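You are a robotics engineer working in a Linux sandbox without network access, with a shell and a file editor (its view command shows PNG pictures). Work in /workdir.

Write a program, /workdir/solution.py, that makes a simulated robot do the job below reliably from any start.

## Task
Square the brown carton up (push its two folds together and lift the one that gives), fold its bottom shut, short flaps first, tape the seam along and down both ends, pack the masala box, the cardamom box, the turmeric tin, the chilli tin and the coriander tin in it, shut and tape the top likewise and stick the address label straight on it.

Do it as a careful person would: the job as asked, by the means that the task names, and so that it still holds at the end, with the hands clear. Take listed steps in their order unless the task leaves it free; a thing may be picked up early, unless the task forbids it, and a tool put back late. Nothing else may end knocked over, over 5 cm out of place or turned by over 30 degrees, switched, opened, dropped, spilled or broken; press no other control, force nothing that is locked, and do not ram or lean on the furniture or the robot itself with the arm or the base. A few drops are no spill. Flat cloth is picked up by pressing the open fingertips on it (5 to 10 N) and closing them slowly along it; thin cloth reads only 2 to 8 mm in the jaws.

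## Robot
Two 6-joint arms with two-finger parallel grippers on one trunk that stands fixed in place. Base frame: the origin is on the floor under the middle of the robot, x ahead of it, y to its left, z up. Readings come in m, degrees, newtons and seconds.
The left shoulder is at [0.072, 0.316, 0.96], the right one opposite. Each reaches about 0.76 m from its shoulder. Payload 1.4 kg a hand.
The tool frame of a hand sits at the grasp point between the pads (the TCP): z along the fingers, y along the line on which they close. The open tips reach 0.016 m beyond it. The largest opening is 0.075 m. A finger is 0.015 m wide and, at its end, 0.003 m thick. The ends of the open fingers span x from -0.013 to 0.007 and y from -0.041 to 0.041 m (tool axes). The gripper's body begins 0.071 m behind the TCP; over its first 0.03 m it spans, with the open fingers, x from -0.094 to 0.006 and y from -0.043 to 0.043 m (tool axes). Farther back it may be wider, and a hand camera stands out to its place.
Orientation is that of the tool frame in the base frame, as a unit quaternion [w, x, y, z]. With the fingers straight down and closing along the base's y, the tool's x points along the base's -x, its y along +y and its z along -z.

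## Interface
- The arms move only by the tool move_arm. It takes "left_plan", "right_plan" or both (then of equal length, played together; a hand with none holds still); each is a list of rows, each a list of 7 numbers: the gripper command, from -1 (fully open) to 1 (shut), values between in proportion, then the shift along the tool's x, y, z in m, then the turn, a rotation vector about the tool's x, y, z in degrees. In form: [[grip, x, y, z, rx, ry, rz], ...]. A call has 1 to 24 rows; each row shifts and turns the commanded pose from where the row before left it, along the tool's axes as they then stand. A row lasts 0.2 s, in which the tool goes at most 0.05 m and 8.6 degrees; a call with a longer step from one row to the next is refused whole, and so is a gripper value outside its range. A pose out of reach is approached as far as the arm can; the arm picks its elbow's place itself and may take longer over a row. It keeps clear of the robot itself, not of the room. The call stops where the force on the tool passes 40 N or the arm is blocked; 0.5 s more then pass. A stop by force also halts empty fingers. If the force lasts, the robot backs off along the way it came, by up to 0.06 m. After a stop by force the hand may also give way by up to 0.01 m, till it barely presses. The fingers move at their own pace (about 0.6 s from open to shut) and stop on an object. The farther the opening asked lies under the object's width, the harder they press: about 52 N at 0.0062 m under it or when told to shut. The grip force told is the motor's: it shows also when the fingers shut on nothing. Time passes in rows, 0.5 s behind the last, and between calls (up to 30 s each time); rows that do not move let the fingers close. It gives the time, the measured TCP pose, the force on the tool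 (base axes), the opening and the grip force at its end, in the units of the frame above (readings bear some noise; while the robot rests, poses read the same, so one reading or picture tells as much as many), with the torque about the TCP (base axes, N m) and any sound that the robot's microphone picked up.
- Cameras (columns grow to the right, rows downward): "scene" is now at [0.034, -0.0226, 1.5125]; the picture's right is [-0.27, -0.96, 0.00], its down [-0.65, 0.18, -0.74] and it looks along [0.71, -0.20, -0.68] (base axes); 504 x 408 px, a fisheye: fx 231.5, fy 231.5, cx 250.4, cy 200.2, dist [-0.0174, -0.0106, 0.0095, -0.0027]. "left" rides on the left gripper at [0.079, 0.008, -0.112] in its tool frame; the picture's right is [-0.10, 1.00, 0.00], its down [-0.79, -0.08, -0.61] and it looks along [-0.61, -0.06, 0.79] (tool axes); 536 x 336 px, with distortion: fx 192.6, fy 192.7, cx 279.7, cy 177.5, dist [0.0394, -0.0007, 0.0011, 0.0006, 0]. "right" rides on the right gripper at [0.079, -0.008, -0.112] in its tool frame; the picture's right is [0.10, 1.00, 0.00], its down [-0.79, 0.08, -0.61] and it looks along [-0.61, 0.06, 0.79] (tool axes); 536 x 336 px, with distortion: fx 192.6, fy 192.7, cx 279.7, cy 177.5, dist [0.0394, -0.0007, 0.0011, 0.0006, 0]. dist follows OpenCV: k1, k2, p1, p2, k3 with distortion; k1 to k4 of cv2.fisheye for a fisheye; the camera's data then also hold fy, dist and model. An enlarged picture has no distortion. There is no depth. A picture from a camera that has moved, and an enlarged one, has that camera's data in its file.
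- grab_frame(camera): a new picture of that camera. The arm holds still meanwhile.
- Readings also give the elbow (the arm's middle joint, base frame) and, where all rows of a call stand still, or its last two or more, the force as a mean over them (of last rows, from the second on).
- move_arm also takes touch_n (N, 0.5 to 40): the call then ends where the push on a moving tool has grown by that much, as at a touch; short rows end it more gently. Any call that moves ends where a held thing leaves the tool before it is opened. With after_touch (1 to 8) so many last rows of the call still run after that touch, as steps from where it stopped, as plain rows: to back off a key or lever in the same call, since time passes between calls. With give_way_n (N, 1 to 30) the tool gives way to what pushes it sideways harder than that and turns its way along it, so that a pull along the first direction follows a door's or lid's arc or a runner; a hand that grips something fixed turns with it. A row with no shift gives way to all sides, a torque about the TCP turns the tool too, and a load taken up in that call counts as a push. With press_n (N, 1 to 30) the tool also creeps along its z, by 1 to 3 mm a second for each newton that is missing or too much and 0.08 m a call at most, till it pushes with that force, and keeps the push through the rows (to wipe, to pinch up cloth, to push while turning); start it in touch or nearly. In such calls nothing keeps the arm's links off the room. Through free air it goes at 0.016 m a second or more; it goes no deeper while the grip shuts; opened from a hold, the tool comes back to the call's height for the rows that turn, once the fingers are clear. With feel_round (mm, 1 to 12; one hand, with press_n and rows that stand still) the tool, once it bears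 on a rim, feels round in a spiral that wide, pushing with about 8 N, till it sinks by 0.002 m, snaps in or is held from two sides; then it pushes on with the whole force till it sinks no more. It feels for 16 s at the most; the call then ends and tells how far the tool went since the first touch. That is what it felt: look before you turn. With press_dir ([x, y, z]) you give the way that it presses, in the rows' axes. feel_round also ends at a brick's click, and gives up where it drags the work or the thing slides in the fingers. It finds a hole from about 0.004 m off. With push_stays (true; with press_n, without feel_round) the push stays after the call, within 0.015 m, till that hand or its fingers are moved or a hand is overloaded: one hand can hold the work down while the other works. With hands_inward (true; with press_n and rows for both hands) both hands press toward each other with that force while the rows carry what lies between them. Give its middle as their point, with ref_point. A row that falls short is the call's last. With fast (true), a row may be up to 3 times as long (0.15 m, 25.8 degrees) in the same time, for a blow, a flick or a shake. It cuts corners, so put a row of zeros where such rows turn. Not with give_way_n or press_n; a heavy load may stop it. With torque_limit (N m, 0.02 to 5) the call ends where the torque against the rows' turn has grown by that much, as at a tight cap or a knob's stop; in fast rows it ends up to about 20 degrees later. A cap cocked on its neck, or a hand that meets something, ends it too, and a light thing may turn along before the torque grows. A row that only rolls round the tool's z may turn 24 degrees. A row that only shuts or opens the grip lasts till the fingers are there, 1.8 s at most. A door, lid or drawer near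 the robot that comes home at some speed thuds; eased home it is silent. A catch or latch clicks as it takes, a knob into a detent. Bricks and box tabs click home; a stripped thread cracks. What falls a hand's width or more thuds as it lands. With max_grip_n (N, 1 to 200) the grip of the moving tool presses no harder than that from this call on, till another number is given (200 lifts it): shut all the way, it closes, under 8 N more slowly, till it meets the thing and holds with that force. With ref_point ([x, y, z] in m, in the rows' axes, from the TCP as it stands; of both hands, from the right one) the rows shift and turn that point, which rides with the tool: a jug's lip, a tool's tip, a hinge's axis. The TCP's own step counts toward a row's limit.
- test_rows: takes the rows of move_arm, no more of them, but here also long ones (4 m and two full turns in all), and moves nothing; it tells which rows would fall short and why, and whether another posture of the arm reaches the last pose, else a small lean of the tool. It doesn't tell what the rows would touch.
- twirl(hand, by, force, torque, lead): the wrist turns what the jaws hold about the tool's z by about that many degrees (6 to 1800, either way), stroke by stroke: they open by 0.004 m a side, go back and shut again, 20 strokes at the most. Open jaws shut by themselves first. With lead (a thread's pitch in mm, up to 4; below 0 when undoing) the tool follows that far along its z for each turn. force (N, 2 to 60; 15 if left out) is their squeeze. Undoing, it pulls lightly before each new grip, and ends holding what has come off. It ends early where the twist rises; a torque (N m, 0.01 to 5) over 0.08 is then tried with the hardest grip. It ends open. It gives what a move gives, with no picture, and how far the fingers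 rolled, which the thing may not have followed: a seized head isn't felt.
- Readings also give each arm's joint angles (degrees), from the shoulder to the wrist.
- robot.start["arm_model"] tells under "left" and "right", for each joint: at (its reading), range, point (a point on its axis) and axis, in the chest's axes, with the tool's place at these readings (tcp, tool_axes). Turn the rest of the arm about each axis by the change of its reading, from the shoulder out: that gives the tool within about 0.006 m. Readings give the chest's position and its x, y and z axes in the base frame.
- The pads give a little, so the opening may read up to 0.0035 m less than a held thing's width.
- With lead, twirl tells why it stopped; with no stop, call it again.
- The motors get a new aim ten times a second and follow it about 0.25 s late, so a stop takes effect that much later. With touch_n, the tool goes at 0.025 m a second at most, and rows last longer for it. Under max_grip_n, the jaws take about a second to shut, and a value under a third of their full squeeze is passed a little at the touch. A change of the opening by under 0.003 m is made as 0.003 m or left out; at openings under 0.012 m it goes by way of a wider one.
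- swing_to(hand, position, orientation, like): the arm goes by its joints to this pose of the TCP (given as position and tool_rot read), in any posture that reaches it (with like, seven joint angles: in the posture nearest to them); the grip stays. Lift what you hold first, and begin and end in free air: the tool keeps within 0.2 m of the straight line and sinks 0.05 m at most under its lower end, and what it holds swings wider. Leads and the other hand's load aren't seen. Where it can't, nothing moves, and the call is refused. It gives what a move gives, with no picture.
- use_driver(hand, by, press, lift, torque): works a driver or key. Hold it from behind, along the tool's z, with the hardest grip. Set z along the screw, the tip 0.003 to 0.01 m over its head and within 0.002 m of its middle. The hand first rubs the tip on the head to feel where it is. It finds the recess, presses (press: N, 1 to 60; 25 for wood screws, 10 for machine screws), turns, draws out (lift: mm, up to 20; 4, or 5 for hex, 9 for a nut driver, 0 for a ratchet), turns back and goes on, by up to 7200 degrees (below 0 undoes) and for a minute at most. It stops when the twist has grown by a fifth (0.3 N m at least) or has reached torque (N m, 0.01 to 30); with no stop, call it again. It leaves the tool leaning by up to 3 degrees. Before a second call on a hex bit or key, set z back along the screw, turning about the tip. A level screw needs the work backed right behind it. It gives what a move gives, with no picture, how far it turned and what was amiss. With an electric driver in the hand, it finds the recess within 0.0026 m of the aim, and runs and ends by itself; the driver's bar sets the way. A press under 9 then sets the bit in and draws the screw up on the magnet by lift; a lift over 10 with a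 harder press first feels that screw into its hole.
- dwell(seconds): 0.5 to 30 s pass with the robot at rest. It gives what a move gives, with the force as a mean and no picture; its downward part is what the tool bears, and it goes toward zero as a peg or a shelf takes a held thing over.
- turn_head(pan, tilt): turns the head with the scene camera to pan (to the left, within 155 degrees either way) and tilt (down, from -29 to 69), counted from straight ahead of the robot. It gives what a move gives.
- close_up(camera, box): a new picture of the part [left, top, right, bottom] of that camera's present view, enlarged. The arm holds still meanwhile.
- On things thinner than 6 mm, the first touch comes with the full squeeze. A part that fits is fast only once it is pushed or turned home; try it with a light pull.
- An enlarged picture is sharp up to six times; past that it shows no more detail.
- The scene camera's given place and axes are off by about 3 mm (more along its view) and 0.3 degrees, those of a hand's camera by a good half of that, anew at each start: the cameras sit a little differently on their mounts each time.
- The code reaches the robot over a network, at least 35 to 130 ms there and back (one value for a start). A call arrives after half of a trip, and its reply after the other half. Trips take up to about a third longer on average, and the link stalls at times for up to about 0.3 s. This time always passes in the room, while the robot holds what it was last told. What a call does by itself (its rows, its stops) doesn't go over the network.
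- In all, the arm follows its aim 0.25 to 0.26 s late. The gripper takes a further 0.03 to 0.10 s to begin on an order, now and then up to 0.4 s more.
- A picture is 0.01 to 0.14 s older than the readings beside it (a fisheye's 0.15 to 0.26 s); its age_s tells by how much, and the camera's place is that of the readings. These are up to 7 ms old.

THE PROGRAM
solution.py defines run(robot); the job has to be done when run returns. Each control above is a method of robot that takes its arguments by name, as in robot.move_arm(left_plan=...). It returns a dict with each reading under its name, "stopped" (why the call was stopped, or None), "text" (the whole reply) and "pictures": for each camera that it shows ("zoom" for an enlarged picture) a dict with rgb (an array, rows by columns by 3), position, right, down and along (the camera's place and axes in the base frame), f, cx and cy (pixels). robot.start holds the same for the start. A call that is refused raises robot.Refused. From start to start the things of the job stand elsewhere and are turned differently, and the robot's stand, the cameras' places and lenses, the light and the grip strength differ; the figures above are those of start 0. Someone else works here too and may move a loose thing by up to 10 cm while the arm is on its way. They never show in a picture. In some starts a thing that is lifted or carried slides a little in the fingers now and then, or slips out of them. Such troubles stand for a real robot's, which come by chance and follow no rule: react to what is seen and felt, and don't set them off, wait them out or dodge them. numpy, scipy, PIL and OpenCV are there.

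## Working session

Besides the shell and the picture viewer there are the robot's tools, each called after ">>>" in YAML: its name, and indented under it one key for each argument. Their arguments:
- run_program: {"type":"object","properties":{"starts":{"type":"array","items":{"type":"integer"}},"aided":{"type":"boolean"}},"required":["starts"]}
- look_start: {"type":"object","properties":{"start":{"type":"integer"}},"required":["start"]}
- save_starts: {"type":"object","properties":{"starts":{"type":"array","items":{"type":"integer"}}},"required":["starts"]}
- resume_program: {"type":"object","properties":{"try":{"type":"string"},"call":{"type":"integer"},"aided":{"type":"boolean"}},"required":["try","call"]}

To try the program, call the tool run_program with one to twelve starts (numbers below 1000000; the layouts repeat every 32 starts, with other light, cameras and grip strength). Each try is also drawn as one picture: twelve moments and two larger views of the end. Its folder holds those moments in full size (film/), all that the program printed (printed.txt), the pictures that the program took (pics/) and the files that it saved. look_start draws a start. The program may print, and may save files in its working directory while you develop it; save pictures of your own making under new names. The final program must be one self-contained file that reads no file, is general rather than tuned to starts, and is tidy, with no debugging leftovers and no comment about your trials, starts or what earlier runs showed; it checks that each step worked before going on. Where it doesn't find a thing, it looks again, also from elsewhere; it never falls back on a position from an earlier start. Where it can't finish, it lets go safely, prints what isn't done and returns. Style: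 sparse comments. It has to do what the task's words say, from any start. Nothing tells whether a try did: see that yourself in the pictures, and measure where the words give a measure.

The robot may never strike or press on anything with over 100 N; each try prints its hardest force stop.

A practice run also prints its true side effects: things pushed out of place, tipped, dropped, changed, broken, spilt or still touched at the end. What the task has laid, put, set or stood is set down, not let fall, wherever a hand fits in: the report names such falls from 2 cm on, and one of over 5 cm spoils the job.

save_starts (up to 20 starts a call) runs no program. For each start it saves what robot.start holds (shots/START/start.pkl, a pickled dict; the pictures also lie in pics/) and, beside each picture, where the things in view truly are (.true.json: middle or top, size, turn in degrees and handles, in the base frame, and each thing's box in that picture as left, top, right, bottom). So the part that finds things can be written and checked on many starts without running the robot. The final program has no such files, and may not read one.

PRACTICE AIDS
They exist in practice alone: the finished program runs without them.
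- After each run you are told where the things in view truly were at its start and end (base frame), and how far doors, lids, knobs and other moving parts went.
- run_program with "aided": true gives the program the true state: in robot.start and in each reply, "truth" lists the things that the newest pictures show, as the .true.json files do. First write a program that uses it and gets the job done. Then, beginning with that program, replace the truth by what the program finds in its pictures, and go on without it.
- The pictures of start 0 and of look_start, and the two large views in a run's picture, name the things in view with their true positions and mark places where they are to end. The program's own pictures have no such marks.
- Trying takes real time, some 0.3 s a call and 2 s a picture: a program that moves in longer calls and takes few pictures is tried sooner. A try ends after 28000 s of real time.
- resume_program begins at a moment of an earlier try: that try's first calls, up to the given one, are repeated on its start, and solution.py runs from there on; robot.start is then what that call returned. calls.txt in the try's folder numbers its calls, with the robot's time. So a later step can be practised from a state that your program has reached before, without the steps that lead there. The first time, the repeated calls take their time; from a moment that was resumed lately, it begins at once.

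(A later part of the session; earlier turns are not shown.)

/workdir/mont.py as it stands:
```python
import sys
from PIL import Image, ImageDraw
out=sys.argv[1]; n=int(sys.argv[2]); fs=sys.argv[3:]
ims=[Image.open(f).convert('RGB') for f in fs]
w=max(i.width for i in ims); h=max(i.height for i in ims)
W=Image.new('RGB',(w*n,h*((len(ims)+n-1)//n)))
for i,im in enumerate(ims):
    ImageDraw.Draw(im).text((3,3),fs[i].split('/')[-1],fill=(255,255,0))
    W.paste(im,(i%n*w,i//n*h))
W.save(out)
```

```bash
cd /workdir/dev; sed -n 1,420p job.py
```

```text
class Failed(Exception):
    pass


BENCH = (0.435, 0.015, 151.5)
GOODS_LOOKS = (((0.42, 0.33), 100), ((0.35, 0.5), 65), ((0.6, 0.3), 65), ((0.45, 0.05), 80), ((0.55, 0.18), None), ((0.62, 0.1), None))


class Box:
    """The standing carton: t runs along the seam to the robot's left, n across it away from the robot."""

    def __init__(self, x, y, yaw, rim):
        self.c, self.yaw = vec(x, y, rim), yaw
        self.t = yawed(yaw) @ X
        self.n = np.cross(self.t, Z)

    def at(self, s=0.0, w=0.0, h=0.0):
        return self.c + s * self.t + w * self.n + h * Z

    def local(self, p):
        return (p - self.c) @ np.column_stack([self.t, self.n, Z])

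    def block(self, above, around=0.0):
        high = self.c[2] + above - TABLE
        return [(self.at(h=above - high / 2), yawed(self.yaw), vec(LENGTH + around, WIDTH + around, high))]


def slab(pose, size, shift=(0, 0, 0)):
    """The block of a thing that stands on the table."""
    return vec(*pose[:2], TABLE + size[2] / 2) + yawed(pose[2]) @ shift, yawed(pose[2]), np.array(size)


def goods_blocks(name, pose):
    size = GOODS[name][0]
    return [slab(pose, size)] if size is PACKET else [slab((*pose[:2], a), size * (0.92, 0.4, 1)) for a in (0, 45, 90, 135)]


GUN_BLOCKS = np.array([[(0.037, 0.0085, 0.029), (0.112, 0.112, 0.058)], [(0.115, -0.038, 0.029), (0.08, 0.05, 0.058)],
                       [(-0.084, -0.0178, 0.029), (0.14, 0.026, 0.026)]])


def fingertip(arm, tip, R, push=None):
    """Waypoint that puts the shut fingers' tip there, pushing with that force."""
    p = tip - 0.016 * R[:, 2]
    return (*((p, R) if push is None else arm.loaded(p, R, (push, tip))), 1)


class Bench(Body):
    """Knows where things are on the table."""

    def __init__(self, robot):
        super().__init__(robot)
        self.goods, self.blues, self.gun_views, self.misses = {}, {}, [], []
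        self.gun = self.label = self.flat = self.box = None

    def rooms(self, arm, Q, gap):
        """What is carried is kept over the table."""
        rooms = super().rooms(arm, Q, gap)
        if arm.put_back:
            p, R, _, _ = arm.chain.fk(np.atleast_2d(Q))
            rooms['brink'] = (p + R @ np.median(arm.load[:, :3], axis=0))[:, 0] - self.edge
        return rooms

    def missed(self, p, R):
        """How often a grasp has just failed at about each of these poses."""
        return sum(((np.linalg.norm(p - at, axis=1) < 0.02) & ((R * Q).sum((1, 2)) > 2.85) for at, Q in self.misses), np.zeros(len(p)))

    def rest(self, *arms):
        for a in arms or (self.L, self.R):
            p = vec(0.0, 0.54 if a is self.L else -0.44, 0.96)
            if np.linalg.norm(a.p - p) > 0.04:
                self.travel({a: (p, down(105 * a.side))})

    def get_clear(self, a):
        a.resync()
        ways = (Z,) if len(a.load) else (Z - a.R[:, 2], Z)
        places = np.array([a.p] + [a.p + d * way for d in (0.04, 0.08, 0.12) for way in ways])
        leant = np.array([a.leant(p, a.R) for p in places])
        k = np.argmax(np.minimum(self.room(a, a.chain.ik(places, leant)[0], a.gap), 0.02))
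        if k:
            self.go(a, places[k], leant[k], step=0.02, strict=False)

    def set_down_here(self, a):
        a.resync()
        with suppress(Upset):
            self.go(a, lifted(a.p, TABLE + 0.02), step=0.005, touch_n=12)
        a.let_go()
        self.go(a, grip=opening(a.gap + 0.025))
        self.get_clear(a)

    def back_off(self):
        """Takes the hands clear; what they carry goes back where it came from."""
        arms = sorted((self.L, self.R), key=lambda a: len(a.load))
        for a in arms:
            a.resync()
        self.move({a: [(None, None, a.grip if len(a.load) else min(a.grip, opening(a.gap + 0.025)))] for a in arms}, strict=False)
        for a in arms:
            for _ in range(3):
                with suppress(Upset):
                    self.get_clear(a)
                    if a.put_back:
                        a.put_back()
                    if not len(a.load):
                        self.rest(a)
                    break
            if a.put_back:
                self.set_down_here(a)

    def persist(self, step, *args, review=lambda: False):
        """Repeats a step that is upset, unless the review then finds it done."""
        for left in (3, 2, 1, 0):
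            try:
                return step(*args)
            except Upset as trouble:
                print('UPSET', step.__name__, args[:1], trouble)  #D
                self.back_off()
                if review():
                    return None
                if not left:
                    raise Failed(str(trouble))

    def attempt(self, step, *args):
        """Runs a step whose outcome is then looked at."""
        try:
            step(*args)
            self.rest()
        except Upset as trouble:
            print('UPSET', getattr(step, 'func', step).__name__, trouble)  #D
            self.back_off()

    def until(self, done, failure, step, *args, tries=5):
        for _ in range(tries):
            self.attempt(step, *args)
            if done():
                return
            print('AGAIN', failure)  #D
        raise Failed(failure)

    def without_arms(self, pic, spare=0.008):
        for a in (self.L, self.R):
            centres, radii = a.balls(a.q, a.gap, loaded=False)
            pic.cover(centres[0], radii + spare)
        return pic

    def look(self, at, half=80):
        """An enlarged picture from the head."""
        u = np.clip(self.whole.project(at), half, np.array(self.whole.rgb.shape[1::-1]) - half)
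        reply = self.robot.close_up(camera='scene', box=[float(v) for v in (*(u - half), *(u + half))])
        pic = self.without_arms(Picture(reply['pictures']['zoom'], self.whole.blue, self.mount))
        shot(self, pic, reply)  #D
        return pic

    def glance(self, arm, blue=None):
        reply = self.robot.grab_frame(camera=arm.name)
        frame = reply['pictures'][arm.name]
        place, axes = arm.truly(frame['position'], np.column_stack([frame[k] for k in AXES]))
        pic = Picture({**frame, 'position': place, **dict(zip(AXES, axes.T))}, blue, like=self.blues.get(arm.name))
        shot(self, pic, reply)  #D
        return pic

    def peer(self, at):
        """A picture from the left hand, for what the carton hides from the head."""
        p = vec(at[0] - 0.17, at[1] + 0.12, 0.98)
        self.persist(self.travel, {self.L: (p, self.L.leant(p, down(-35)), -1)})
        self.go(self.L, rest=2)
        return self.without_arms(self.glance(self.L), 0.002)

    def on_table(self, p):
        x, low, high = self.card
        return self.edge - 0.02 < p[0] < (x - 0.01 if low - 0.02 < p[1] < high + 0.02 else 0.85) and self.ends[0] < p[1] < self.ends[1]

    def note_card(self, x, low, high):
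        self.card = x, low, high
        self.blocks['card'] = [(vec(x - 0.006, (low + high) / 2, TABLE) + rot(Y, 26) @ (0.06, 0, 0.15), rot(Y, 26), vec(0.12, high - low, 0.3))]

    def card_in(self, pic):
        middle, axes, size = self.blocks['card'][0]
        return pic.mask([middle + CORNERS * (size + 0.01) @ axes.T])

    def survey(self):
        self.blocks['unseen'] = [slab((0.6, 0, 0), (0.8, 1.5, 0.09)), slab((0.8, 0, 0), (0.3, 0.6, 0.3)), slab((0.3, -0.72, 0), (1.5, 0.2, 1))]
        self.take(self.robot.turn_head(pan=0, tilt=58))
        self.persist(self.rest)
        frame = self.robot.grab_frame(camera='scene')['pictures']['scene']
        self.mount = find_mount(self.without_arms(Picture(frame)))
        self.whole = Picture(frame, mount=self.mount)
        shot(self, self.whole)  #D
        self.edge, *self.ends, (x, low, high) = find_table(self.whole)
        del self.blocks['unseen']
        self.note_card(x, low, high)
        upright = self.whole.mask([CORNERS * (0.08, high - low, 0.3) + (x + 0.05, (low + high) / 2, TABLE + 0.15)])
        self.drawings = cv2.dilate(upright & (self.whole.card() > 0.1), np.ones((3, 3), np.uint8))
        self.blocks['wall'] = [slab((0.3, self.ends[0] - 0.12, 0), (1.5, 0.2, 1))]
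        print('table', round(self.edge, 3), np.round(self.ends, 3), np.round(self.card, 3), (1000 * self.mount).round(1))  #D
        self.see_goods(*GOODS)
        self.see_gun()
        self.see_feeder()
        self.see_flat()
        self.gun_home = self.gun
        for arm in (self.L, self.R):
            self.persist(self.calibrate, arm, [0.0, 0.06, -0.04, 0.1])

    def calibrate(self, arm, nearer):
        """Looks at the flat carton through the hand's camera to learn where the hand truly is."""
        flat, views = self.flat, []
        out = lifted(flat, 0) - arm.chain.base
        p = arm.chain.base + unit(out) * (min(0.37, np.linalg.norm(out) - 0.04) - nearer.pop(0)) + 0.98 * Z
        for roll in (85, 0, -85):
            self.travel({arm: (p, arm.leant(p, tool(lifted(flat, TABLE) - p, -out) @ yawed(-roll * arm.side) @ rot(Y, 12)))}, rest=2)
            views.append((arm.q, self.glance(arm)))
        self.rest(arm)
        self.see_flat()
        zeros = find_zeros(copy(arm), views, flat)
        if zeros is None or np.abs((self.flat - flat) * (1, 1, 0.003)).max() > 0.004:
            raise Upset(f'the {arm.name} camera does not make out the flat carton')
        self.blues[arm.name] = views[1][1].blue
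        arm.rezero(zeros)
        arm.read(self.last)
        arm.cp, arm.cR = arm.sent = arm.truly(*arm.sent)

    def search(self, what, places, find):
        """Looks at one place after the other till find makes something of the picture."""
        for at, half in places:
            self.picture = self.look(vec(*at, TABLE + 0.03), half) if half else self.peer(at)
            if (found := find(self.picture)) is not None:
                return found
            for a in (self.L, self.R):
                if not len(a.load) and self.room(a, a.q, a.gap)[0] > 0.01:
                    self.persist(self.rest, a)
        raise Failed(f'{what} is not to be seen')

    def note(self, name, pose):
        self.goods[name], self.blocks[name] = pose, goods_blocks(name, pose)

    def see_goods(self, *names):
        missing = list(names)

        def find(pic, overturned=False):
            pic.table = np.maximum(pic.table, self.card_in(pic) & (pic.sat < 0.3))
            for name in list(missing):
                if (pose := find_goods(pic, name, lambda p: self.on_table(p) and p[1] > -0.12, overturned)) is not None:
                    err(self, name, pose)  #D
                    self.note(name, pose)
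                    if pose[3]: print('POSTURE', name, pose[2:].round())  #D
                    missing.remove(name)
            return None if missing else True

        try:
            self.search('one of the goods', GOODS_LOOKS, find)
        except Failed:
            self.search('one of the goods', GOODS_LOOKS[:4], partial(find, overturned=True))

    def note_gun(self, pose):
        p, G = gun_frame(pose)
        self.gun, self.blocks['gun'] = pose, [(p + G @ middle, G, size) for middle, size in GUN_BLOCKS]

    def see_gun(self):
        def find(pic):
            pose = find_fallen_gun([pic, *self.gun_views])
            return find_gun(pic, self.on_table) if pose is None or gun_frame(pose)[1][2, 2] > 0.95 and pose[5] < 0.05 else pose

        self.note_gun(self.search('the tape gun', (((0.45, -0.27), 85), ((0.45, -0.1), 125)), find))
        p, G = gun_frame(self.gun)
        self.note_card(self.card[0] - 1.1 * min(outside(p + GUN_HULL @ G.T, *self.blocks['card'][0]).min(), 0), *self.card[1:])
        gunseen(self)  #D

    def see_feeder(self):
        self.label = self.search('the label', (((0.42, -0.42), 80), ((0.45, -0.35), 115)),
                                 lambda pic: find_label(pic, lambda p: self.on_table(p) and p[1] < -0.1))
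        self.blocks['feeder'] = [slab(self.label, (0.12, 0.118, 0.075), (0.026, 0, 0)), slab(self.label, (0.114, 0.076, 0.075))]
        err(self, 'address label', self.label)  #D

    def see_flat(self):
        self.flat = self.search('the flat carton', (((0.42, 0.04), 85), ((0.45, 0.04), 115)), lambda pic: find_flat(pic, self.on_table))
        self.tube = vec(*self.flat, 2)
        self.blocks['carton'] = [slab(self.flat, (0.253, 0.37, 0.012))]
        err(self, 'flat', self.flat)  #D


GRASP_Z = TABLE + 0.028


class Handler(Bench):
    """Picks up and sets down the packets and tins with the left hand."""

    def best_pose(self, p, R, cost, gap, ignore, clear=0.012):
        """Index of the cheapest of these left-hand poses that is in reach, also from above, and has room."""
        L = self.L
        (q, margin), (above, margin_above) = L.chain.ik(p, R), L.chain.ik(p + 0.055 * Z, R)
        ok = np.flatnonzero(np.minimum(margin, margin_above) > 4)
        cost = cost + np.abs(q[:, 5]) * 0.6 + 3 * self.missed(p, R)
        ok = ok[np.argsort(cost[ok])][:400]
        if len(ok):
            room, by_carton = (np.min([self.room(L, k[ok], gap, ignore=('table', soft, *ignore)) for k in (q, above)], axis=0) for soft in ('carton', ''))
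            if room.max() > 0:
                return ok[np.argmin(cost[ok] + 300 * (np.maximum(clear - room, 0) - np.minimum(by_carton, 0)) + 50 * (room < 0))]

    def grasp(self, name, pitches, rolls=(0,)):
        """Orientation in which to take it, and its turn against the hand; None if there is none."""
        pose = self.goods[name]
        p = vec(*pose[:2], GRASP_Z)
        if GOODS[name][0] is TIN and pose[3] != LYING:
            yaws = [(heading(p - self.L.chain.base) + a, 0) for a in range(-90, 91, 15)]
        else:
            yaws = [(pose[2] + k + a, abs(a) / 7) for k in range(0, 360, 90 if pose[3] == LYING else 180) for a in (0, -11, 11, -22, 22)]
        ways = [(yawed(y) @ rot(Y, -a) @ rot(X, r) @ down(), c + abs(a - pitches[0]) / 10 + (a < 0) + abs(r) / 4, a)
                for y, c in yaws for a in pitches for r in rolls]
        R, cost, pitch = (np.array(v) for v in zip(*ways))
        k = self.best_pose(np.tile(p, (len(R), 1)), R, cost, 0.075, (name,))
        return None if k is None else (R[k], pitch[k])

    def any_grasp(self, name):
        return self.grasp(name, sorted(range(-32, 60, 8), key=abs), (0, -12, 12, -20, 20))

    def pick(self, name, way):
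        L, pose = self.L, self.goods[name]
        aim, (R, pitch) = vec(*pose[:2], GRASP_Z), way
        self.misses.append((aim, R))
        self.travel({L: (aim + 0.055 * Z, R, -1)})
        self.settle(L, within=0.004)
        off, turned = find_goods_near(self.glance(L), name, pose) or (Z * (pose[3] != LYING), 0)
        across = unit(R[:, 1] * (1, 1, 0))
        print('hover', name, pitch, round(1000 * off @ across), round(1000 * np.linalg.norm(off)), round(turned))  #D
        if abs(off @ across) > 0.02 or np.linalg.norm(off) > 0.03 or abs(turned) > 15 + abs(pitch) / 3:
            raise Upset(f'the {name} has been moved')
        aim = aim + across * (off @ across)
        self.go(L, aim, step=0.014, touch_n=24)
        self.go(L, grip=1, max_grip_n=25)
        st(self, 'grip', L)  #D
        if not 0.03 < L.gap < 0.068:
            raise Upset(f'the {name} was missed')
        del self.blocks[name], self.misses[:]
        L.load, L.put_back = np.array([[x, 0, 0.004, 0.026] for x in (-0.02, 0.02)]), lambda: self.lay(name, pose, aim, R)
        self.go(L, aim + 0.045 * Z, step=0.025)

    def put(self, p, gap=0.075, **options):
        L = self.L
        self.go(L, p + 0.008 * Z, step=0.014, **options)
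        self.go(L, p - np.clip(L.p[2] - L.cp[2], -0.004, 0.008) * Z, step=0.008)
        st(self, 'put', L)  #D
        L.let_go()
        self.go(L, grip=opening(gap))

    def lay(self, name, pose, p, R):
        self.travel({self.L: (p + 0.045 * Z, R)})
        self.settle(self.L, within=0.004)
        self.put(p - 0.001 * Z, touch_n=24)
        self.note(name, pose)
        self.go(self.L, p + 0.06 * Z)

    def set_aside(self, name, zones):
        """Moves it to a free place near the left arm that lies in none of the zones."""
        L = self.L
        old = self.goods[name]
        way = self.any_grasp(name)
        if way is None:
            raise Failed(f'the {name} is out of reach')
        spots = np.array([(x, y, GRASP_Z) for x in np.arange(self.edge + 0.045, 0.6, 0.015) for y in np.arange(0.3, self.ends[1] - 0.05, 0.015)])
        size = 0.03 if GOODS[name][0] is TIN else 0.045
        spots = spots[np.min([outside(spots, *k) for k in zones], axis=0) > size + 0.012]
        spare = np.min([np.full(len(spots), 1.0)] + [outside(spots, *k) for n in self.goods if n != name for k in self.blocks[n]], axis=0) - size
        reach = np.linalg.norm((spots - L.chain.base)[:, :2], axis=1)
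        cost = 100 * np.maximum(0.04 - spare, 0) + 40 * np.maximum(reach - (0.44 if size < 0.04 else 0.5), 0) + 1e3 * (spare < 0.008)
        cost += 3 * np.linalg.norm(spots[:, :2] - old[:2], axis=1) + 40 * np.maximum(0.27 - reach, 0)
        ahead = heading(np.cross(way[0][:, 1], Z))
        ways = [(spots[k], yawed((y := heading(spots[k] - L.chain.base) + a) - ahead) @ way[0], cost[k] + 3 * (abs(a) > 40), y)
                for k in np.argsort(cost)[:70] for a in (0, -20, 20, -40, 40, -80, 80)]
        p, R, cost, yaw = (np.array(v) for v in zip(*ways))
        if (k := self.best_pose(p, R, cost, 0.075, (name,))) is None:
            raise Failed(f'there is no free place for the {name}')
        self.pick(name, way)
        self.lay(name, vec(*p[k, :2], yaw[k] * (size > 0.04), UPRIGHT), p[k], R[k])

    def clear(self, zones):
        for _ in range(12):
            inside = [n for n, pose in self.goods.items() if min(outside(goods_shape(n, pose)[0], *k).min() for k in zones) < -0.004]
            if not inside:
                return
            try:
                self.set_aside(min(inside, key=lambda n: (self.any_grasp(n) is None, -self.goods[n][1])), zones)
            except Upset as trouble:
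                print('UPSET', trouble)  #D
                self.back_off()
                self.see_goods(*self.goods)
        raise Failed('the goods could not be moved out of the way')


BENCH_ZONES = [slab((0.41, 0.035, 0), (0.42, 0.47, 0.2)), slab((0.7, 0, 0), (0.3, 0.38, 0.2))]


class Squarer(Handler):
    """Makes a standing tube of the flat carton."""

    def flat_goal(self):
        """Where the right hand has room at the fold."""
        x = max(0.385, self.edge + 0.08)
        for y in np.arange(0, 0.16, 0.01):
            q, _ = self.R.chain.ik(vec(x + 0.01, y - 0.21, TABLE + 0.018), rot(X, -4) @ down())
            if self.room(self.R, q, 0, ignore=('table', 'carton', *GOODS))[0] > 0.016:
                break
        return vec(x, y, 0)

    def flat_zones(self):
        goal = self.flat_goal()
        way = [self.flat + (goal - self.flat) * (min(2 * s, 1), min(2 * s, 1), s) for s in np.linspace(0, 1, 9)]
        return [*BENCH_ZONES, slab(goal, (0.15, 0.16, 0.2), (0.04, 0.25, 0)), slab(goal, (0.29, 0.49, 0.2), (0, 0.025, 0)),
                *(slab(pose, (0.28, 0.4, 0.2)) for pose in way)]

    def slide_flat(self):
        """Draws the flat carton in front of the robot, under a fingertip of each hand."""
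        arms = (self.L, self.R)
        for _ in range(5):
            self.see_flat()
            off = self.flat_goal() - self.flat
            if -0.025 < off[0] < 0.015 and -0.025 < off[1] < 0.008 and abs(off[2]) < 6:
                return
            self.clear(self.flat_zones())
            by = np.clip(off[2], -42, 42)
```

```bash
cd /workdir; for f in runs/1[345]*_start*/log.txt; do grep -H -A3 "UPSET pack_one.*left the tool" $f | grep -v "seen box" | cut -c1-150; done | grep -v "^--" | head -70
```

```text
runs/133_start112/log.txt:UPSET pack_one stopped in row 1 (left hand): the held thing left the tool; the commanded pose is now the measured one
runs/133_start112/log.txt-AGAIN the chilli tin is not in the carton
runs/133_start112/log.txt-slot chilli tin 74,33 9
runs/133_start112/log.txt:UPSET pack_one stopped in row 12 (left hand): the held thing left the tool; the commanded pose is now the measured one
runs/133_start112/log.txt-AGAIN the chilli tin is not in the carton
runs/133_start112/log.txt-slot chilli tin 74,33 10
runs/133_start117/log.txt:UPSET pack_one stopped in row 4 (left hand): the held thing left the tool; the commanded pose is now the measured one
runs/133_start117/log.txt-AGAIN the cardamom box is not in the carton
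runs/133_start117/log.txt-slot cardamom box -57,33 9
runs/137_start121/log.txt:UPSET pack_one stopped in row 13 (left hand): the held thing left the tool; the commanded pose is now the measured one
runs/137_start121/log.txt-AGAIN the turmeric tin is not in the carton
runs/137_start121/log.txt-slot turmeric tin 74,-33 60
runs/140_start136/log.txt:UPSET pack_one stopped in row 12 (left hand): the held thing left the tool; the commanded pose is now the measured one
runs/140_start136/log.txt-AGAIN the chilli tin is not in the carton
runs/140_start136/log.txt-slot chilli tin 74,33 6
runs/140_start162/log.txt:UPSET pack_one stopped in row 6 (left hand): the held thing left the tool; the commanded pose is now the measured one
runs/140_start162/log.txt-AGAIN the coriander tin is not in the carton
runs/140_start162/log.txt-slot coriander tin 19,0 9
runs/148_start147/log.txt:UPSET pack_one stopped in row 4 (left hand): the held thing left the tool; the commanded pose is now the measured one
runs/148_start147/log.txt-AGAIN the turmeric tin is not in the carton
runs/148_start147/log.txt-slot turmeric tin 74,-33 65
runs/148_start148/log.txt:UPSET pack_one stopped in row 2 (left hand): the held thing left the tool; the commanded pose is now the measured one
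runs/148_start148/log.txt-AGAIN the chilli tin is not in the carton
runs/148_start148/log.txt-slot chilli tin 74,33 7
runs/150_start161/log.txt:UPSET pack_one stopped in row 1 (left hand): the held thing left the tool; the commanded pose is now the measured one
runs/150_start161/log.txt-AGAIN the chilli tin is not in the carton
runs/150_start161/log.txt-slot chilli tin 74,33 9
runs/150_start163/log.txt:UPSET pack_one stopped in row 6 (left hand): the held thing left the tool; the commanded pose is now the measured one
runs/150_start163/log.txt-AGAIN the chilli tin is not in the carton
runs/150_start163/log.txt-slot chilli tin 74,33 7
runs/151_start167/log.txt:UPSET pack_one stopped in row 7 (left hand): the held thing left the tool; the commanded pose is now the measured one
runs/151_start167/log.txt-AGAIN the masala box is not in the carton
runs/151_start167/log.txt-slot masala box -57,-33 1000
runs/151_start167/log.txt:UPSET pack_one stopped in row 2 (left hand): the held thing left the tool; the commanded pose is now the measured one
runs/151_start167/log.txt-== pack @474 t=1008 cpu=79
runs/151_start167/log.txt-   reached l t1023 258,102,866 e -5,4,-3 F -1,0,2 gap 0.0
runs/151_start175/log.txt:UPSET pack_one stopped in row 7 (left hand): the held thing left the tool; the commanded pose is now the measured one
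runs/151_start175/log.txt-AGAIN the coriander tin is not in the carton
runs/151_start175/log.txt-slot coriander tin 25,0 5
runs/151_start222/log.txt:UPSET pack_one stopped in row 1 (left hand): the held thing left the tool; the commanded pose is now the measured one
runs/151_start222/log.txt-AGAIN the turmeric tin is not in the carton
runs/151_start222/log.txt-slot turmeric tin 74,-33 62
```

```bash
cd /workdir; ls runs/151_start167/*.png | sed -n '55,100p' | xargs -n1 basename | tr '\n' ' '; grep -n "def find_packed" -A42 dev/see.py; grep -n "def find_goods_near" -A26 dev/see.py;  grep -n "def find_held(" -A18 dev/see.py
```

```text
p054_pick.png p055_sight_held.png p056_see_box.png p057_see_goods.png p058_pick.png p059_sight_held.png p060_see_box.png p061_see_goods.png p062_pick.png p063_sight_held.png p064_see_box.png p065_see_goods.png p066_pick.png p067_see_box.png p068_see_box.png p069_see_box.png p070_see_gun.png p071_take_gun.png p072_see_gun.png p073_take_gun.png p074_in_hand.png p075_in_hand.png p076_sight_roller.png p077_see_box.png p078_in_hand.png p079_in_hand.png p080_in_hand.png p081_see_box.png p082_see_gun.png p083_take_gun.png p084_see_gun.png p085_see_box.png p086_see_feeder.png p087_pinch_label.png p088_peel_label.png p089_aim_label.png p090_see_box.png p091_see_box.png 242:def find_packed(pic, name, box, rim, overturned):
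243-    """Pose of a thing in the open carton, of which only a part may show."""
244-    (_, sure, score), packet = goods_colour(pic, name), GOODS[name][0] is PACKET
245-    sure = sure | bare_metal(pic) if overturned else sure
246-    mouth = pic.mask(placed([CORNERS * (LENGTH - 0.006, WIDTH - 0.006, 0)], box, rim))
247-    blobs = [p for area, p in pic.blobs(sure & (mouth > 0), TABLE + 0.04, 3) if area > 0.0003]
248-    if blobs:
249-        guesses = [(*(p[:2] + (x, y)), box[2] + a) for p in blobs[:3] for x in (-0.02, 0) for y in (-0.015, 0.015) for a in (0, 45, 90, 135)[:1 + 3 * packet]]
250-        return pic.fit(np.minimum(score, 2 * sure + 0.3) * mouth, lambda x: goods_shape(name, x, TABLE + 0.007), guesses, (0.008, 0.008, 8 * packet), 4, 2)
251-
252-
253-DEBUG = False  #D
254-HUB = RING * (0.071, 0.071, 0.002) + (0.037, 0.0085, 0.056)
255-ROLL = RING * (0.11, 0.11, 0.048) + (0.037, 0.0085, 0.029)
256-HANDLE = CORNERS * (0.124, 0.022, 0.021) + (-0.0897, -0.0178, 0.029)
257-STRIP = np.array([(x, y, z) for x, y in ((0.079, 0.0439), (0.1517, -0.0428), (0.1545, -0.0505), (0.151, -0.059)) for z in (0.005, 0.053)])
258-CHEEK = np.array([(-0.04, 0.01, 0), (-0.04, -0.033, 0), (0.15, -0.06, 0), (0.15, -0.044, 0), (0.045, 0.018, 0)])
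259-GUN_RED, GUN_HULL = [HUB, HANDLE], np.vstack([HUB, ROLL, HANDLE, STRIP, CHEEK])
260-
261-
262-def gun_frame(pose):
263-    """Origin and axes of the gun at x, y, yaw and, unless it lies flat, pitch, roll and height over the table."""
264-    x, y, yaw, pitch, roll, h = (*pose, 0, 0, 0)[:6]
265-    (s, c), (v, u) = sincos(pitch), sincos(roll)
266-    G = yawed(yaw) @ np.array([[c, s * v, s * u], [0, u, -v], [-s, c * v, c * u]])
267-    return vec(x - 0.029 * G[0, 2], y - 0.029 * G[1, 2], TABLE + max(h, 0) - (GUN_HULL @ G[2]).min()), G
268-
269-
270-def find_gun(pic, where, guesses=None):
271-    red, roll = pic.coloured(-14, 14, 0.5), pic.coloured(20, 48, 0.58)
272-    score = red - 0.5 * pic.table - 0.5 * roll
273-    guesses = guesses or [(*(p - yawed(a) @ part.mean(0))[:2], a) for area, p in pic.blobs(red, TABLE + 0.05)[:4] if area > 0.001 and where(p)
274-                          for part in GUN_RED for a in range(0, 360, 8)]
275-    if guesses:
276-        pose = pic.fit(score, lambda x: placed(GUN_RED, x), guesses, (0.008, 0.008, 4))
277-        if pic.share(score, placed(GUN_RED, pose)) > 0.4:
278-            return pose
279-
280-
281-def gun_scores(pic):
282-    """What speaks for the gun's red, amber and grey parts at each pixel."""
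283-    red, amber, grey = gun_red(pic), pic.coloured(20, 46, 0.55), (pic.sat < 0.18) & (pic.val > 0.15)
284-    return np.array([3.0 * red - 1.5, 1.8 * amber - 0.4 - red - 0.7 * pic.table, grey - 0.7 - red], np.float32) * pic.free
217:def find_goods_near(pic, name, pose):
218-    """How far it is from where it should be, across the line of sight, and how far it is turned."""
219-    score = goods_colour(pic, name)[2]
220-    across = tool(lifted(pose, TABLE + 0.02) - pic.o, pic.R[:, 0])[:, :2]
221-
222-    def shape(x):
223-        return [goods_shape(name, pose + (0, 0, x[2], 0))[0] + across @ x[:2]]
224-
225-    x = pic.fit(score, shape, [(a, b, 0) for a in (-0.015, 0, 0.015) for b in (-0.015, 0, 0.015)], (0.006, 0.006, 6 * (GOODS[name][0] is PACKET)), 4)
226-    if DEBUG: print(name, x.round(3), round(pic.share(score, shape(x)), 2))  #D
227-    return (across @ x[:2], x[2]) if pic.share(score, shape(x)) > 0.45 else None
228-
229-
230-def find_held(pic, name, near, base):
231-    """How far ahead of that pose the thing sits between the pads."""
232-    own, sure, score = goods_colour(pic, name)
233-    score[own & ~sure] = -0.3
234-
235-    def shape(x):
236-        return goods_shape(name, near + x[0] * yawed(near[2])[:, 0], base)
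237-
238-    x = pic.fit(score, shape, [[-0.006], [0.006], [0.018]], [0.004], 3)
239-    return x[0] if pic.share(score, shape(x)) > 0.3 else None
240-
241-
242-def find_packed(pic, name, box, rim, overturned):
243-    """Pose of a thing in the open carton, of which only a part may show."""
230:def find_held(pic, name, near, base):
231-    """How far ahead of that pose the thing sits between the pads."""
232-    own, sure, score = goods_colour(pic, name)
233-    score[own & ~sure] = -0.3
234-
235-    def shape(x):
236-        return goods_shape(name, near + x[0] * yawed(near[2])[:, 0], base)
237-
238-    x = pic.fit(score, shape, [[-0.006], [0.006], [0.018]], [0.004], 3)
239-    return x[0] if pic.share(score, shape(x)) > 0.3 else None
240-
241-
242-def find_packed(pic, name, box, rim, overturned):
243-    """Pose of a thing in the open carton, of which only a part may show."""
244-    (_, sure, score), packet = goods_colour(pic, name), GOODS[name][0] is PACKET
245-    sure = sure | bare_metal(pic) if overturned else sure
246-    mouth = pic.mask(placed([CORNERS * (LENGTH - 0.006, WIDTH - 0.006, 0)], box, rim))
247-    blobs = [p for area, p in pic.blobs(sure & (mouth > 0), TABLE + 0.04, 3) if area > 0.0003]
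248-    if blobs:
```

View /workdir/runs/151_start167/p067_see_box.png

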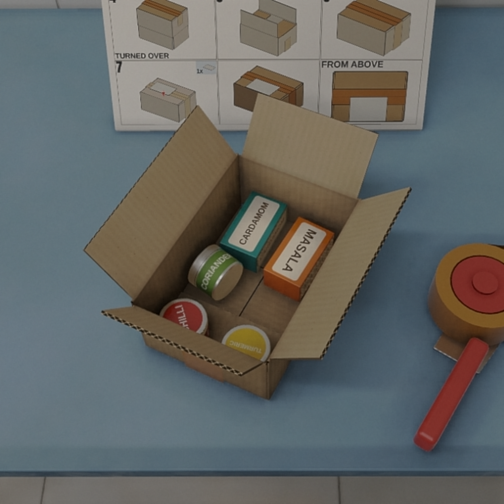

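```bash
cd /workdir; sed -n 150,216p dev/see.py
```

```text
def find_table(pic):
    """The table's front edge, its right and left ends, and the foot of the card that stands on it."""
    xs, ys = np.arange(0.1, 1.2, 0.004), np.arange(-1.0, 1.0, 0.004)
    uv = pic.project(np.stack([*np.meshgrid(xs, ys, indexing='ij'), np.full((len(xs), len(ys)), TABLE)], -1))
    top = cv2.remap((pic.table * (pic.val > 0.25)).astype(np.float32), uv.astype(np.float32), None, cv2.INTER_LINEAR) > 0.5
    index = cv2.connectedComponents(cv2.morphologyEx(top.astype(np.uint8), cv2.MORPH_OPEN, np.ones((3, 3), np.uint8)))[1]
    top = index == np.bincount(index[index > 0]).argmax()
    front, back = xs[top.sum(1) > 70][[0, -1]]
    right, left = ys[top.sum(0) > 50][[0, -1]]
    seen_to = (top * xs[:, None]).max(0)
    hidden = (seen_to < back - 0.08) & (ys > right + 0.1) & (ys < left - 0.1)
    if hidden.sum() < 20:
        return front + 0.005, right, left, (back, 0.0, 0.01)
    foot = np.percentile(seen_to[hidden], 40)
    return front + 0.005, right, left, (foot, *ys[hidden & (seen_to < foot + 0.045)][[0, -1]])


LID = RING[1::2] * (0.046, 0.046, 0) + TIN * Z
BAND = RING[:22] * (0.054, 0.054, 0.024) @ np.array([Y, Z, X]) + 0.027 * Z
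UPRIGHT, LYING, OVERTURNED = 0, 90, 180


def goods_shape(name, pose, base=TABLE):
    """Outline at x, y, yaw and tilt. Of a lying tin only the printed band counts, as its ends mirror the table."""
    size = GOODS[name][0]
    return placed([BAND if LYING in pose[3:] else ((RING if size is TIN else CORNERS) + Z / 2) * size], pose, base)


def goods_colour(pic, name):
    """Where its colour shows, where that cannot be shaded cardboard, and what speaks for or against it at each pixel."""
    own = pic.coloured(*GOODS[name][1:])
    sure = own & ~(pic.coloured(24, 39, 0) & (pic.sat < 0.66))
    if GOODS[name][0] is TIN:
        own = sure = pic.smoothed(sure, cv2.MORPH_CLOSE, 0.013)
    foreign = np.any([pic.coloured(23, 48, 0.3) & (pic.sat < 0.62), *(pic.coloured(*kind[1:]) for kind in GOODS.values())], axis=0)
    return own, sure, np.where(own, 1.3 + 0.7 * sure, 0.7 * (pic.val > 0.3) - 1.4 * pic.table - 1.2 * foreign)


def bare_metal(pic):
    """Where the bottom of an overturned tin may show."""
    return pic.smoothed((pic.sat < 0.09) & (pic.val > 0.2) & (pic.free > 0), cv2.MORPH_OPEN, 0.018)


def with_tilt(pic, own, pose):
    """A tin's pose, with the way that it rests."""
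    if pic.share(bare_metal(pic), placed([LID], pose)) > 0.6:
        return vec(*pose, OVERTURNED)
    score = (2.0 * own - 1) * pic.free
    lid = pic.fit(score, partial(placed, [LID]), [pose], (0.004, 0.004, 0), 2)
    band = pic.fit(score, partial(placed, [BAND]), [(*pose[:2], a) for a in range(0, 180, 30)], (0.005, 0.005, 10), 3, 2)
    return vec(*band, LYING) if pic.total(score, placed([BAND], band)) > 1.3 * pic.total(score, placed([LID], lid)) else vec(*pose, UPRIGHT)


def find_goods(pic, name, where, overturned=False):
    """Pose of a packet or tin that rests on the table at a place that where accepts."""
    (own, _, score), packet = goods_colour(pic, name), GOODS[name][0] is PACKET
    (shows, least, most), found = (bare_metal(pic), 0.0013, 0.003) if overturned and not packet else (own, 0.0002, 0.009), []
    for p in [p for area, p in pic.blobs(shows, TABLE + 0.025, 9) if least < area < most and where(p)][:4]:
        guesses = [(*p[:2], a) for a in (range(0, 180, 15) if packet else [0])]
        pose = pic.fit(score, lambda x: goods_shape(name, x), guesses, (0.008, 0.008, 10 * packet))
        found.append((pic.share(score, goods_shape(name, pose)), pose))
    fits, pose = max(found, key=lambda k: k[0], default=(0, None))
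    if fits > 0.45:
        return vec(*pose, UPRIGHT) if packet else with_tilt(pic, own, pose)
```

```bash
cd /workdir; ./lg2 151 175 '== turn_box' 40 | cut -c1-200; ls runs/151_start175/*.png | tail -12 | xargs -n1 basename | tr '\n' ' '
```

```text
== turn_box @662 t=1378 cpu=110
pinch (45, 0, 1) 1.05
label hover 0,0,-3
 label r t1390 406,-466,835 e 0,0,2 F 0,-1,-3 
 peeled r t1392 371,-455,926 e 2,-4,1 F 2,0,-2 
 carried r t1396 419,-40,955 e -4,-3,-7 F -2,-2,0 
== take_label @675 t=1397 cpu=111
 T: address label 459,-489,815/-116/0
UPSET lay_label () the label is not in the hand
 T: address label 459,-489,815/-116/0
UPSET lay_label () the label is not in the hand
 T: address label 459,-489,815/-116/0
UPSET lay_label () the label is not in the hand
 T: address label 459,-489,815/-116/0
UPSET lay_label () the label is not in the hand
FAILED stick_label the label is not in the hand
 T: bc 398,62/33 btf=90 ftf=90 ltf=90 rtf=90
p083_see_gun.png p084_take_gun.png p085_see_gun.png p086_see_box.png p087_see_feeder.png p088_pinch_label.png p089_peel_label.png p090_aim_label.png p091_aim_label.png p092_aim_label.png p093_aim_label.png p094_stages.png 
```

```bash
cd /workdir; ./lg2 151 202 '== pack' 60 | cut -c1-200; ls runs/151_start202/*.png | tail -12 | xargs -n1 basename | tr '\n' ' '
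```

```text
== pack @515 t=1079 cpu=89
 T: bc 482,66/-34 btf=-42 ltf=107 rtf=121
short [([ 0.048, -0.014, -0.018]), ([-0.07 , -0.006, -0.025])]
 T: bc 482,66/-34 btf=-42 ftf=-36 ltf=55 rtf=62
seen box 438,-5 146,0,15,45,-50,-38 err -2,-7 0.1 90
 raised l t1129 484,68,903 e 9,10,-7 F 6,9,4 
 raised r t1129 390,-73,909 e -11,-10,-8 F -6,-8,2 
 T: bc 481,60/-36 ltf=55 rtf=62
 T: bc 481,59/-36 btf=-18 ftf=-14 ltf=95 rtf=92
 long l t1148 473,19,888 e -6,2,1 F 0,6,6 
 long r t1148 467,-63,857 e 2,-6,11 F 0,-1,6 
 T: bc 487,48/-39 btf=-18 ftf=51 ltf=96 rtf=91
 shut l t1152 469,9,854 e -4,-14,19 F -1,1,14 
 shut r t1152 466,-59,981 e 1,-2,2 F 1,0,-2 
 T: bc 489,43/-40 btf=-18 ftf=90 ltf=90 rtf=90
 [t=1169.4] STOP stopped in row 3 (right hand): the force on the tool passed its limit at 56 N 
UPSET fold_long_over () stopped in row 3 (right hand): the force on the tool passed its limit at 56 N 
seen box 438,-8 74,0,65,65,21,-26 err -9,0 -68.2 90
 TIGHT route left [ 0.083 -0.041 -0.041] steer_box
 TIGHT route right [ 0.029 -0.009 -0.009] steer_box
 pinch l t1209 538,50,827 e 3,-3,2 F 6,0,-2 
 pinch r t1209 329,-56,825 e -2,-2,1 F -1,3,-1 
 T: bc 503,53/-37
 steered l t1212 436,107,828 e 1,-2,2 F 4,1,-1 
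 steered r t1212 431,-114,827 e -1,-5,4 F -7,-5,3 
 T: bc 535,89/-2
seen box 438,-8 139,0,65,65,21,-26 err -95,-20 -39.2 90
seen box 536,12 178,0,65,65,56,-8 err 4,0 0.1 90
 pinch l t1243 532,96,828 e 3,12,-7 F -4,12,6 
 pinch r t1243 527,-75,835 e -3,-16,-3 F -8,-11,3 
 T: bc 536,87/-3
 steered l t1246 478,89,827 e 29,10,-4 F 8,13,6 
 steered r t1246 407,-68,830 e -5,-21,-12 F 3,-11,2 
 T: bc 483,77/-26
seen box 435,15 148,0,65,65,56,-8 err -8,6 -5.0 90
seen box 446,6 153,0,65,65,52,-6 err 2,-3 0.4 90
 T: bc 498,115/-26 btf=7 ftf=68 ltf=89 rtf=87
long [([-0.029, 0.026, 0.014]), ([ 0.004, -0.032, 0.014])]
 shut l t1277 480,32,840 e 5,-6,6 F 1,-3,5 
 shut r t1277 417,-37,843 e 4,4,4 F 0,0,1 
 T: bc 499,122/-25 ftf=88 ltf=90 rtf=89
UPSET fold_long_over () a long flap has not gone home
seen box 469,51 155,0,65,65,53,8 err 2,-2 0.1 90
 T: bc 510,165/-21 btf=5 ftf=59 ltf=89 rtf=86
long [([-0.03 , 0.022, 0.017]), ([ 0.004, -0.032, 0.016])]
 shut l t1309 500,75,845 e 1,-9,9 F 0,-1,5 
 shut r t1309 439,7,839 e 2,5,2 F 1,-1,2 
 T: bc 509,176/-20 ftf=79 ltf=89 rtf=88
UPSET fold_long_over () a long flap has not gone home
seen box 485,103 160,0,65,65,53,1 err 2,-1 0.1 90
 pinch l t1338 500,188,829 e 12,23,-3 F 2,14,4 
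 pinch r t1338 460,25,832 e -14,-21,-17 F -10,-20,9 
 T: bc 509,178/-20
 steered l t1340 476,93,829 e 28,20,-1 F 7,11,2 
 steered r t1340 396,-53,829 e -20,-16,-19 F 0,-6,0 
 T: bc 485,81/-36
seen box 435,15 148,0,65,65,53,1 err 0,-2 1.0 90
seen box 436,15 147,0,65,65,52,1 err 1,-2 -0.4 90
 T: bc 510,113/-36 btf=6 ftf=62 ltf=89 rtf=87
long [([-0.03 , 0.024, 0.018]), ([-0. , -0.03 , 0.014])]
p068_sight_held.png p069_see_box.png p070_see_box.png p071_see_box.png p072_see_box.png p073_see_box.png p074_see_box.png p075_see_box.png p076_see_box.png p077_see_box.png p078_see_box.png p079_stages.png 
```

```bash
cd /workdir; d=runs/151_start175; python3 mont.py /tmp/m.png 2 $d/p087_see_feeder.png $d/p088_pinch_label.png $d/p089_peel_label.png $d/p090_aim_label.png; d=runs/151_start202; python3 mont.py /tmp/m2.png 2 $d/p070_see_box.png $d/p071_see_box.png $d/p075_see_box.png $d/p076_see_box.png
```

```text
(no output)
```

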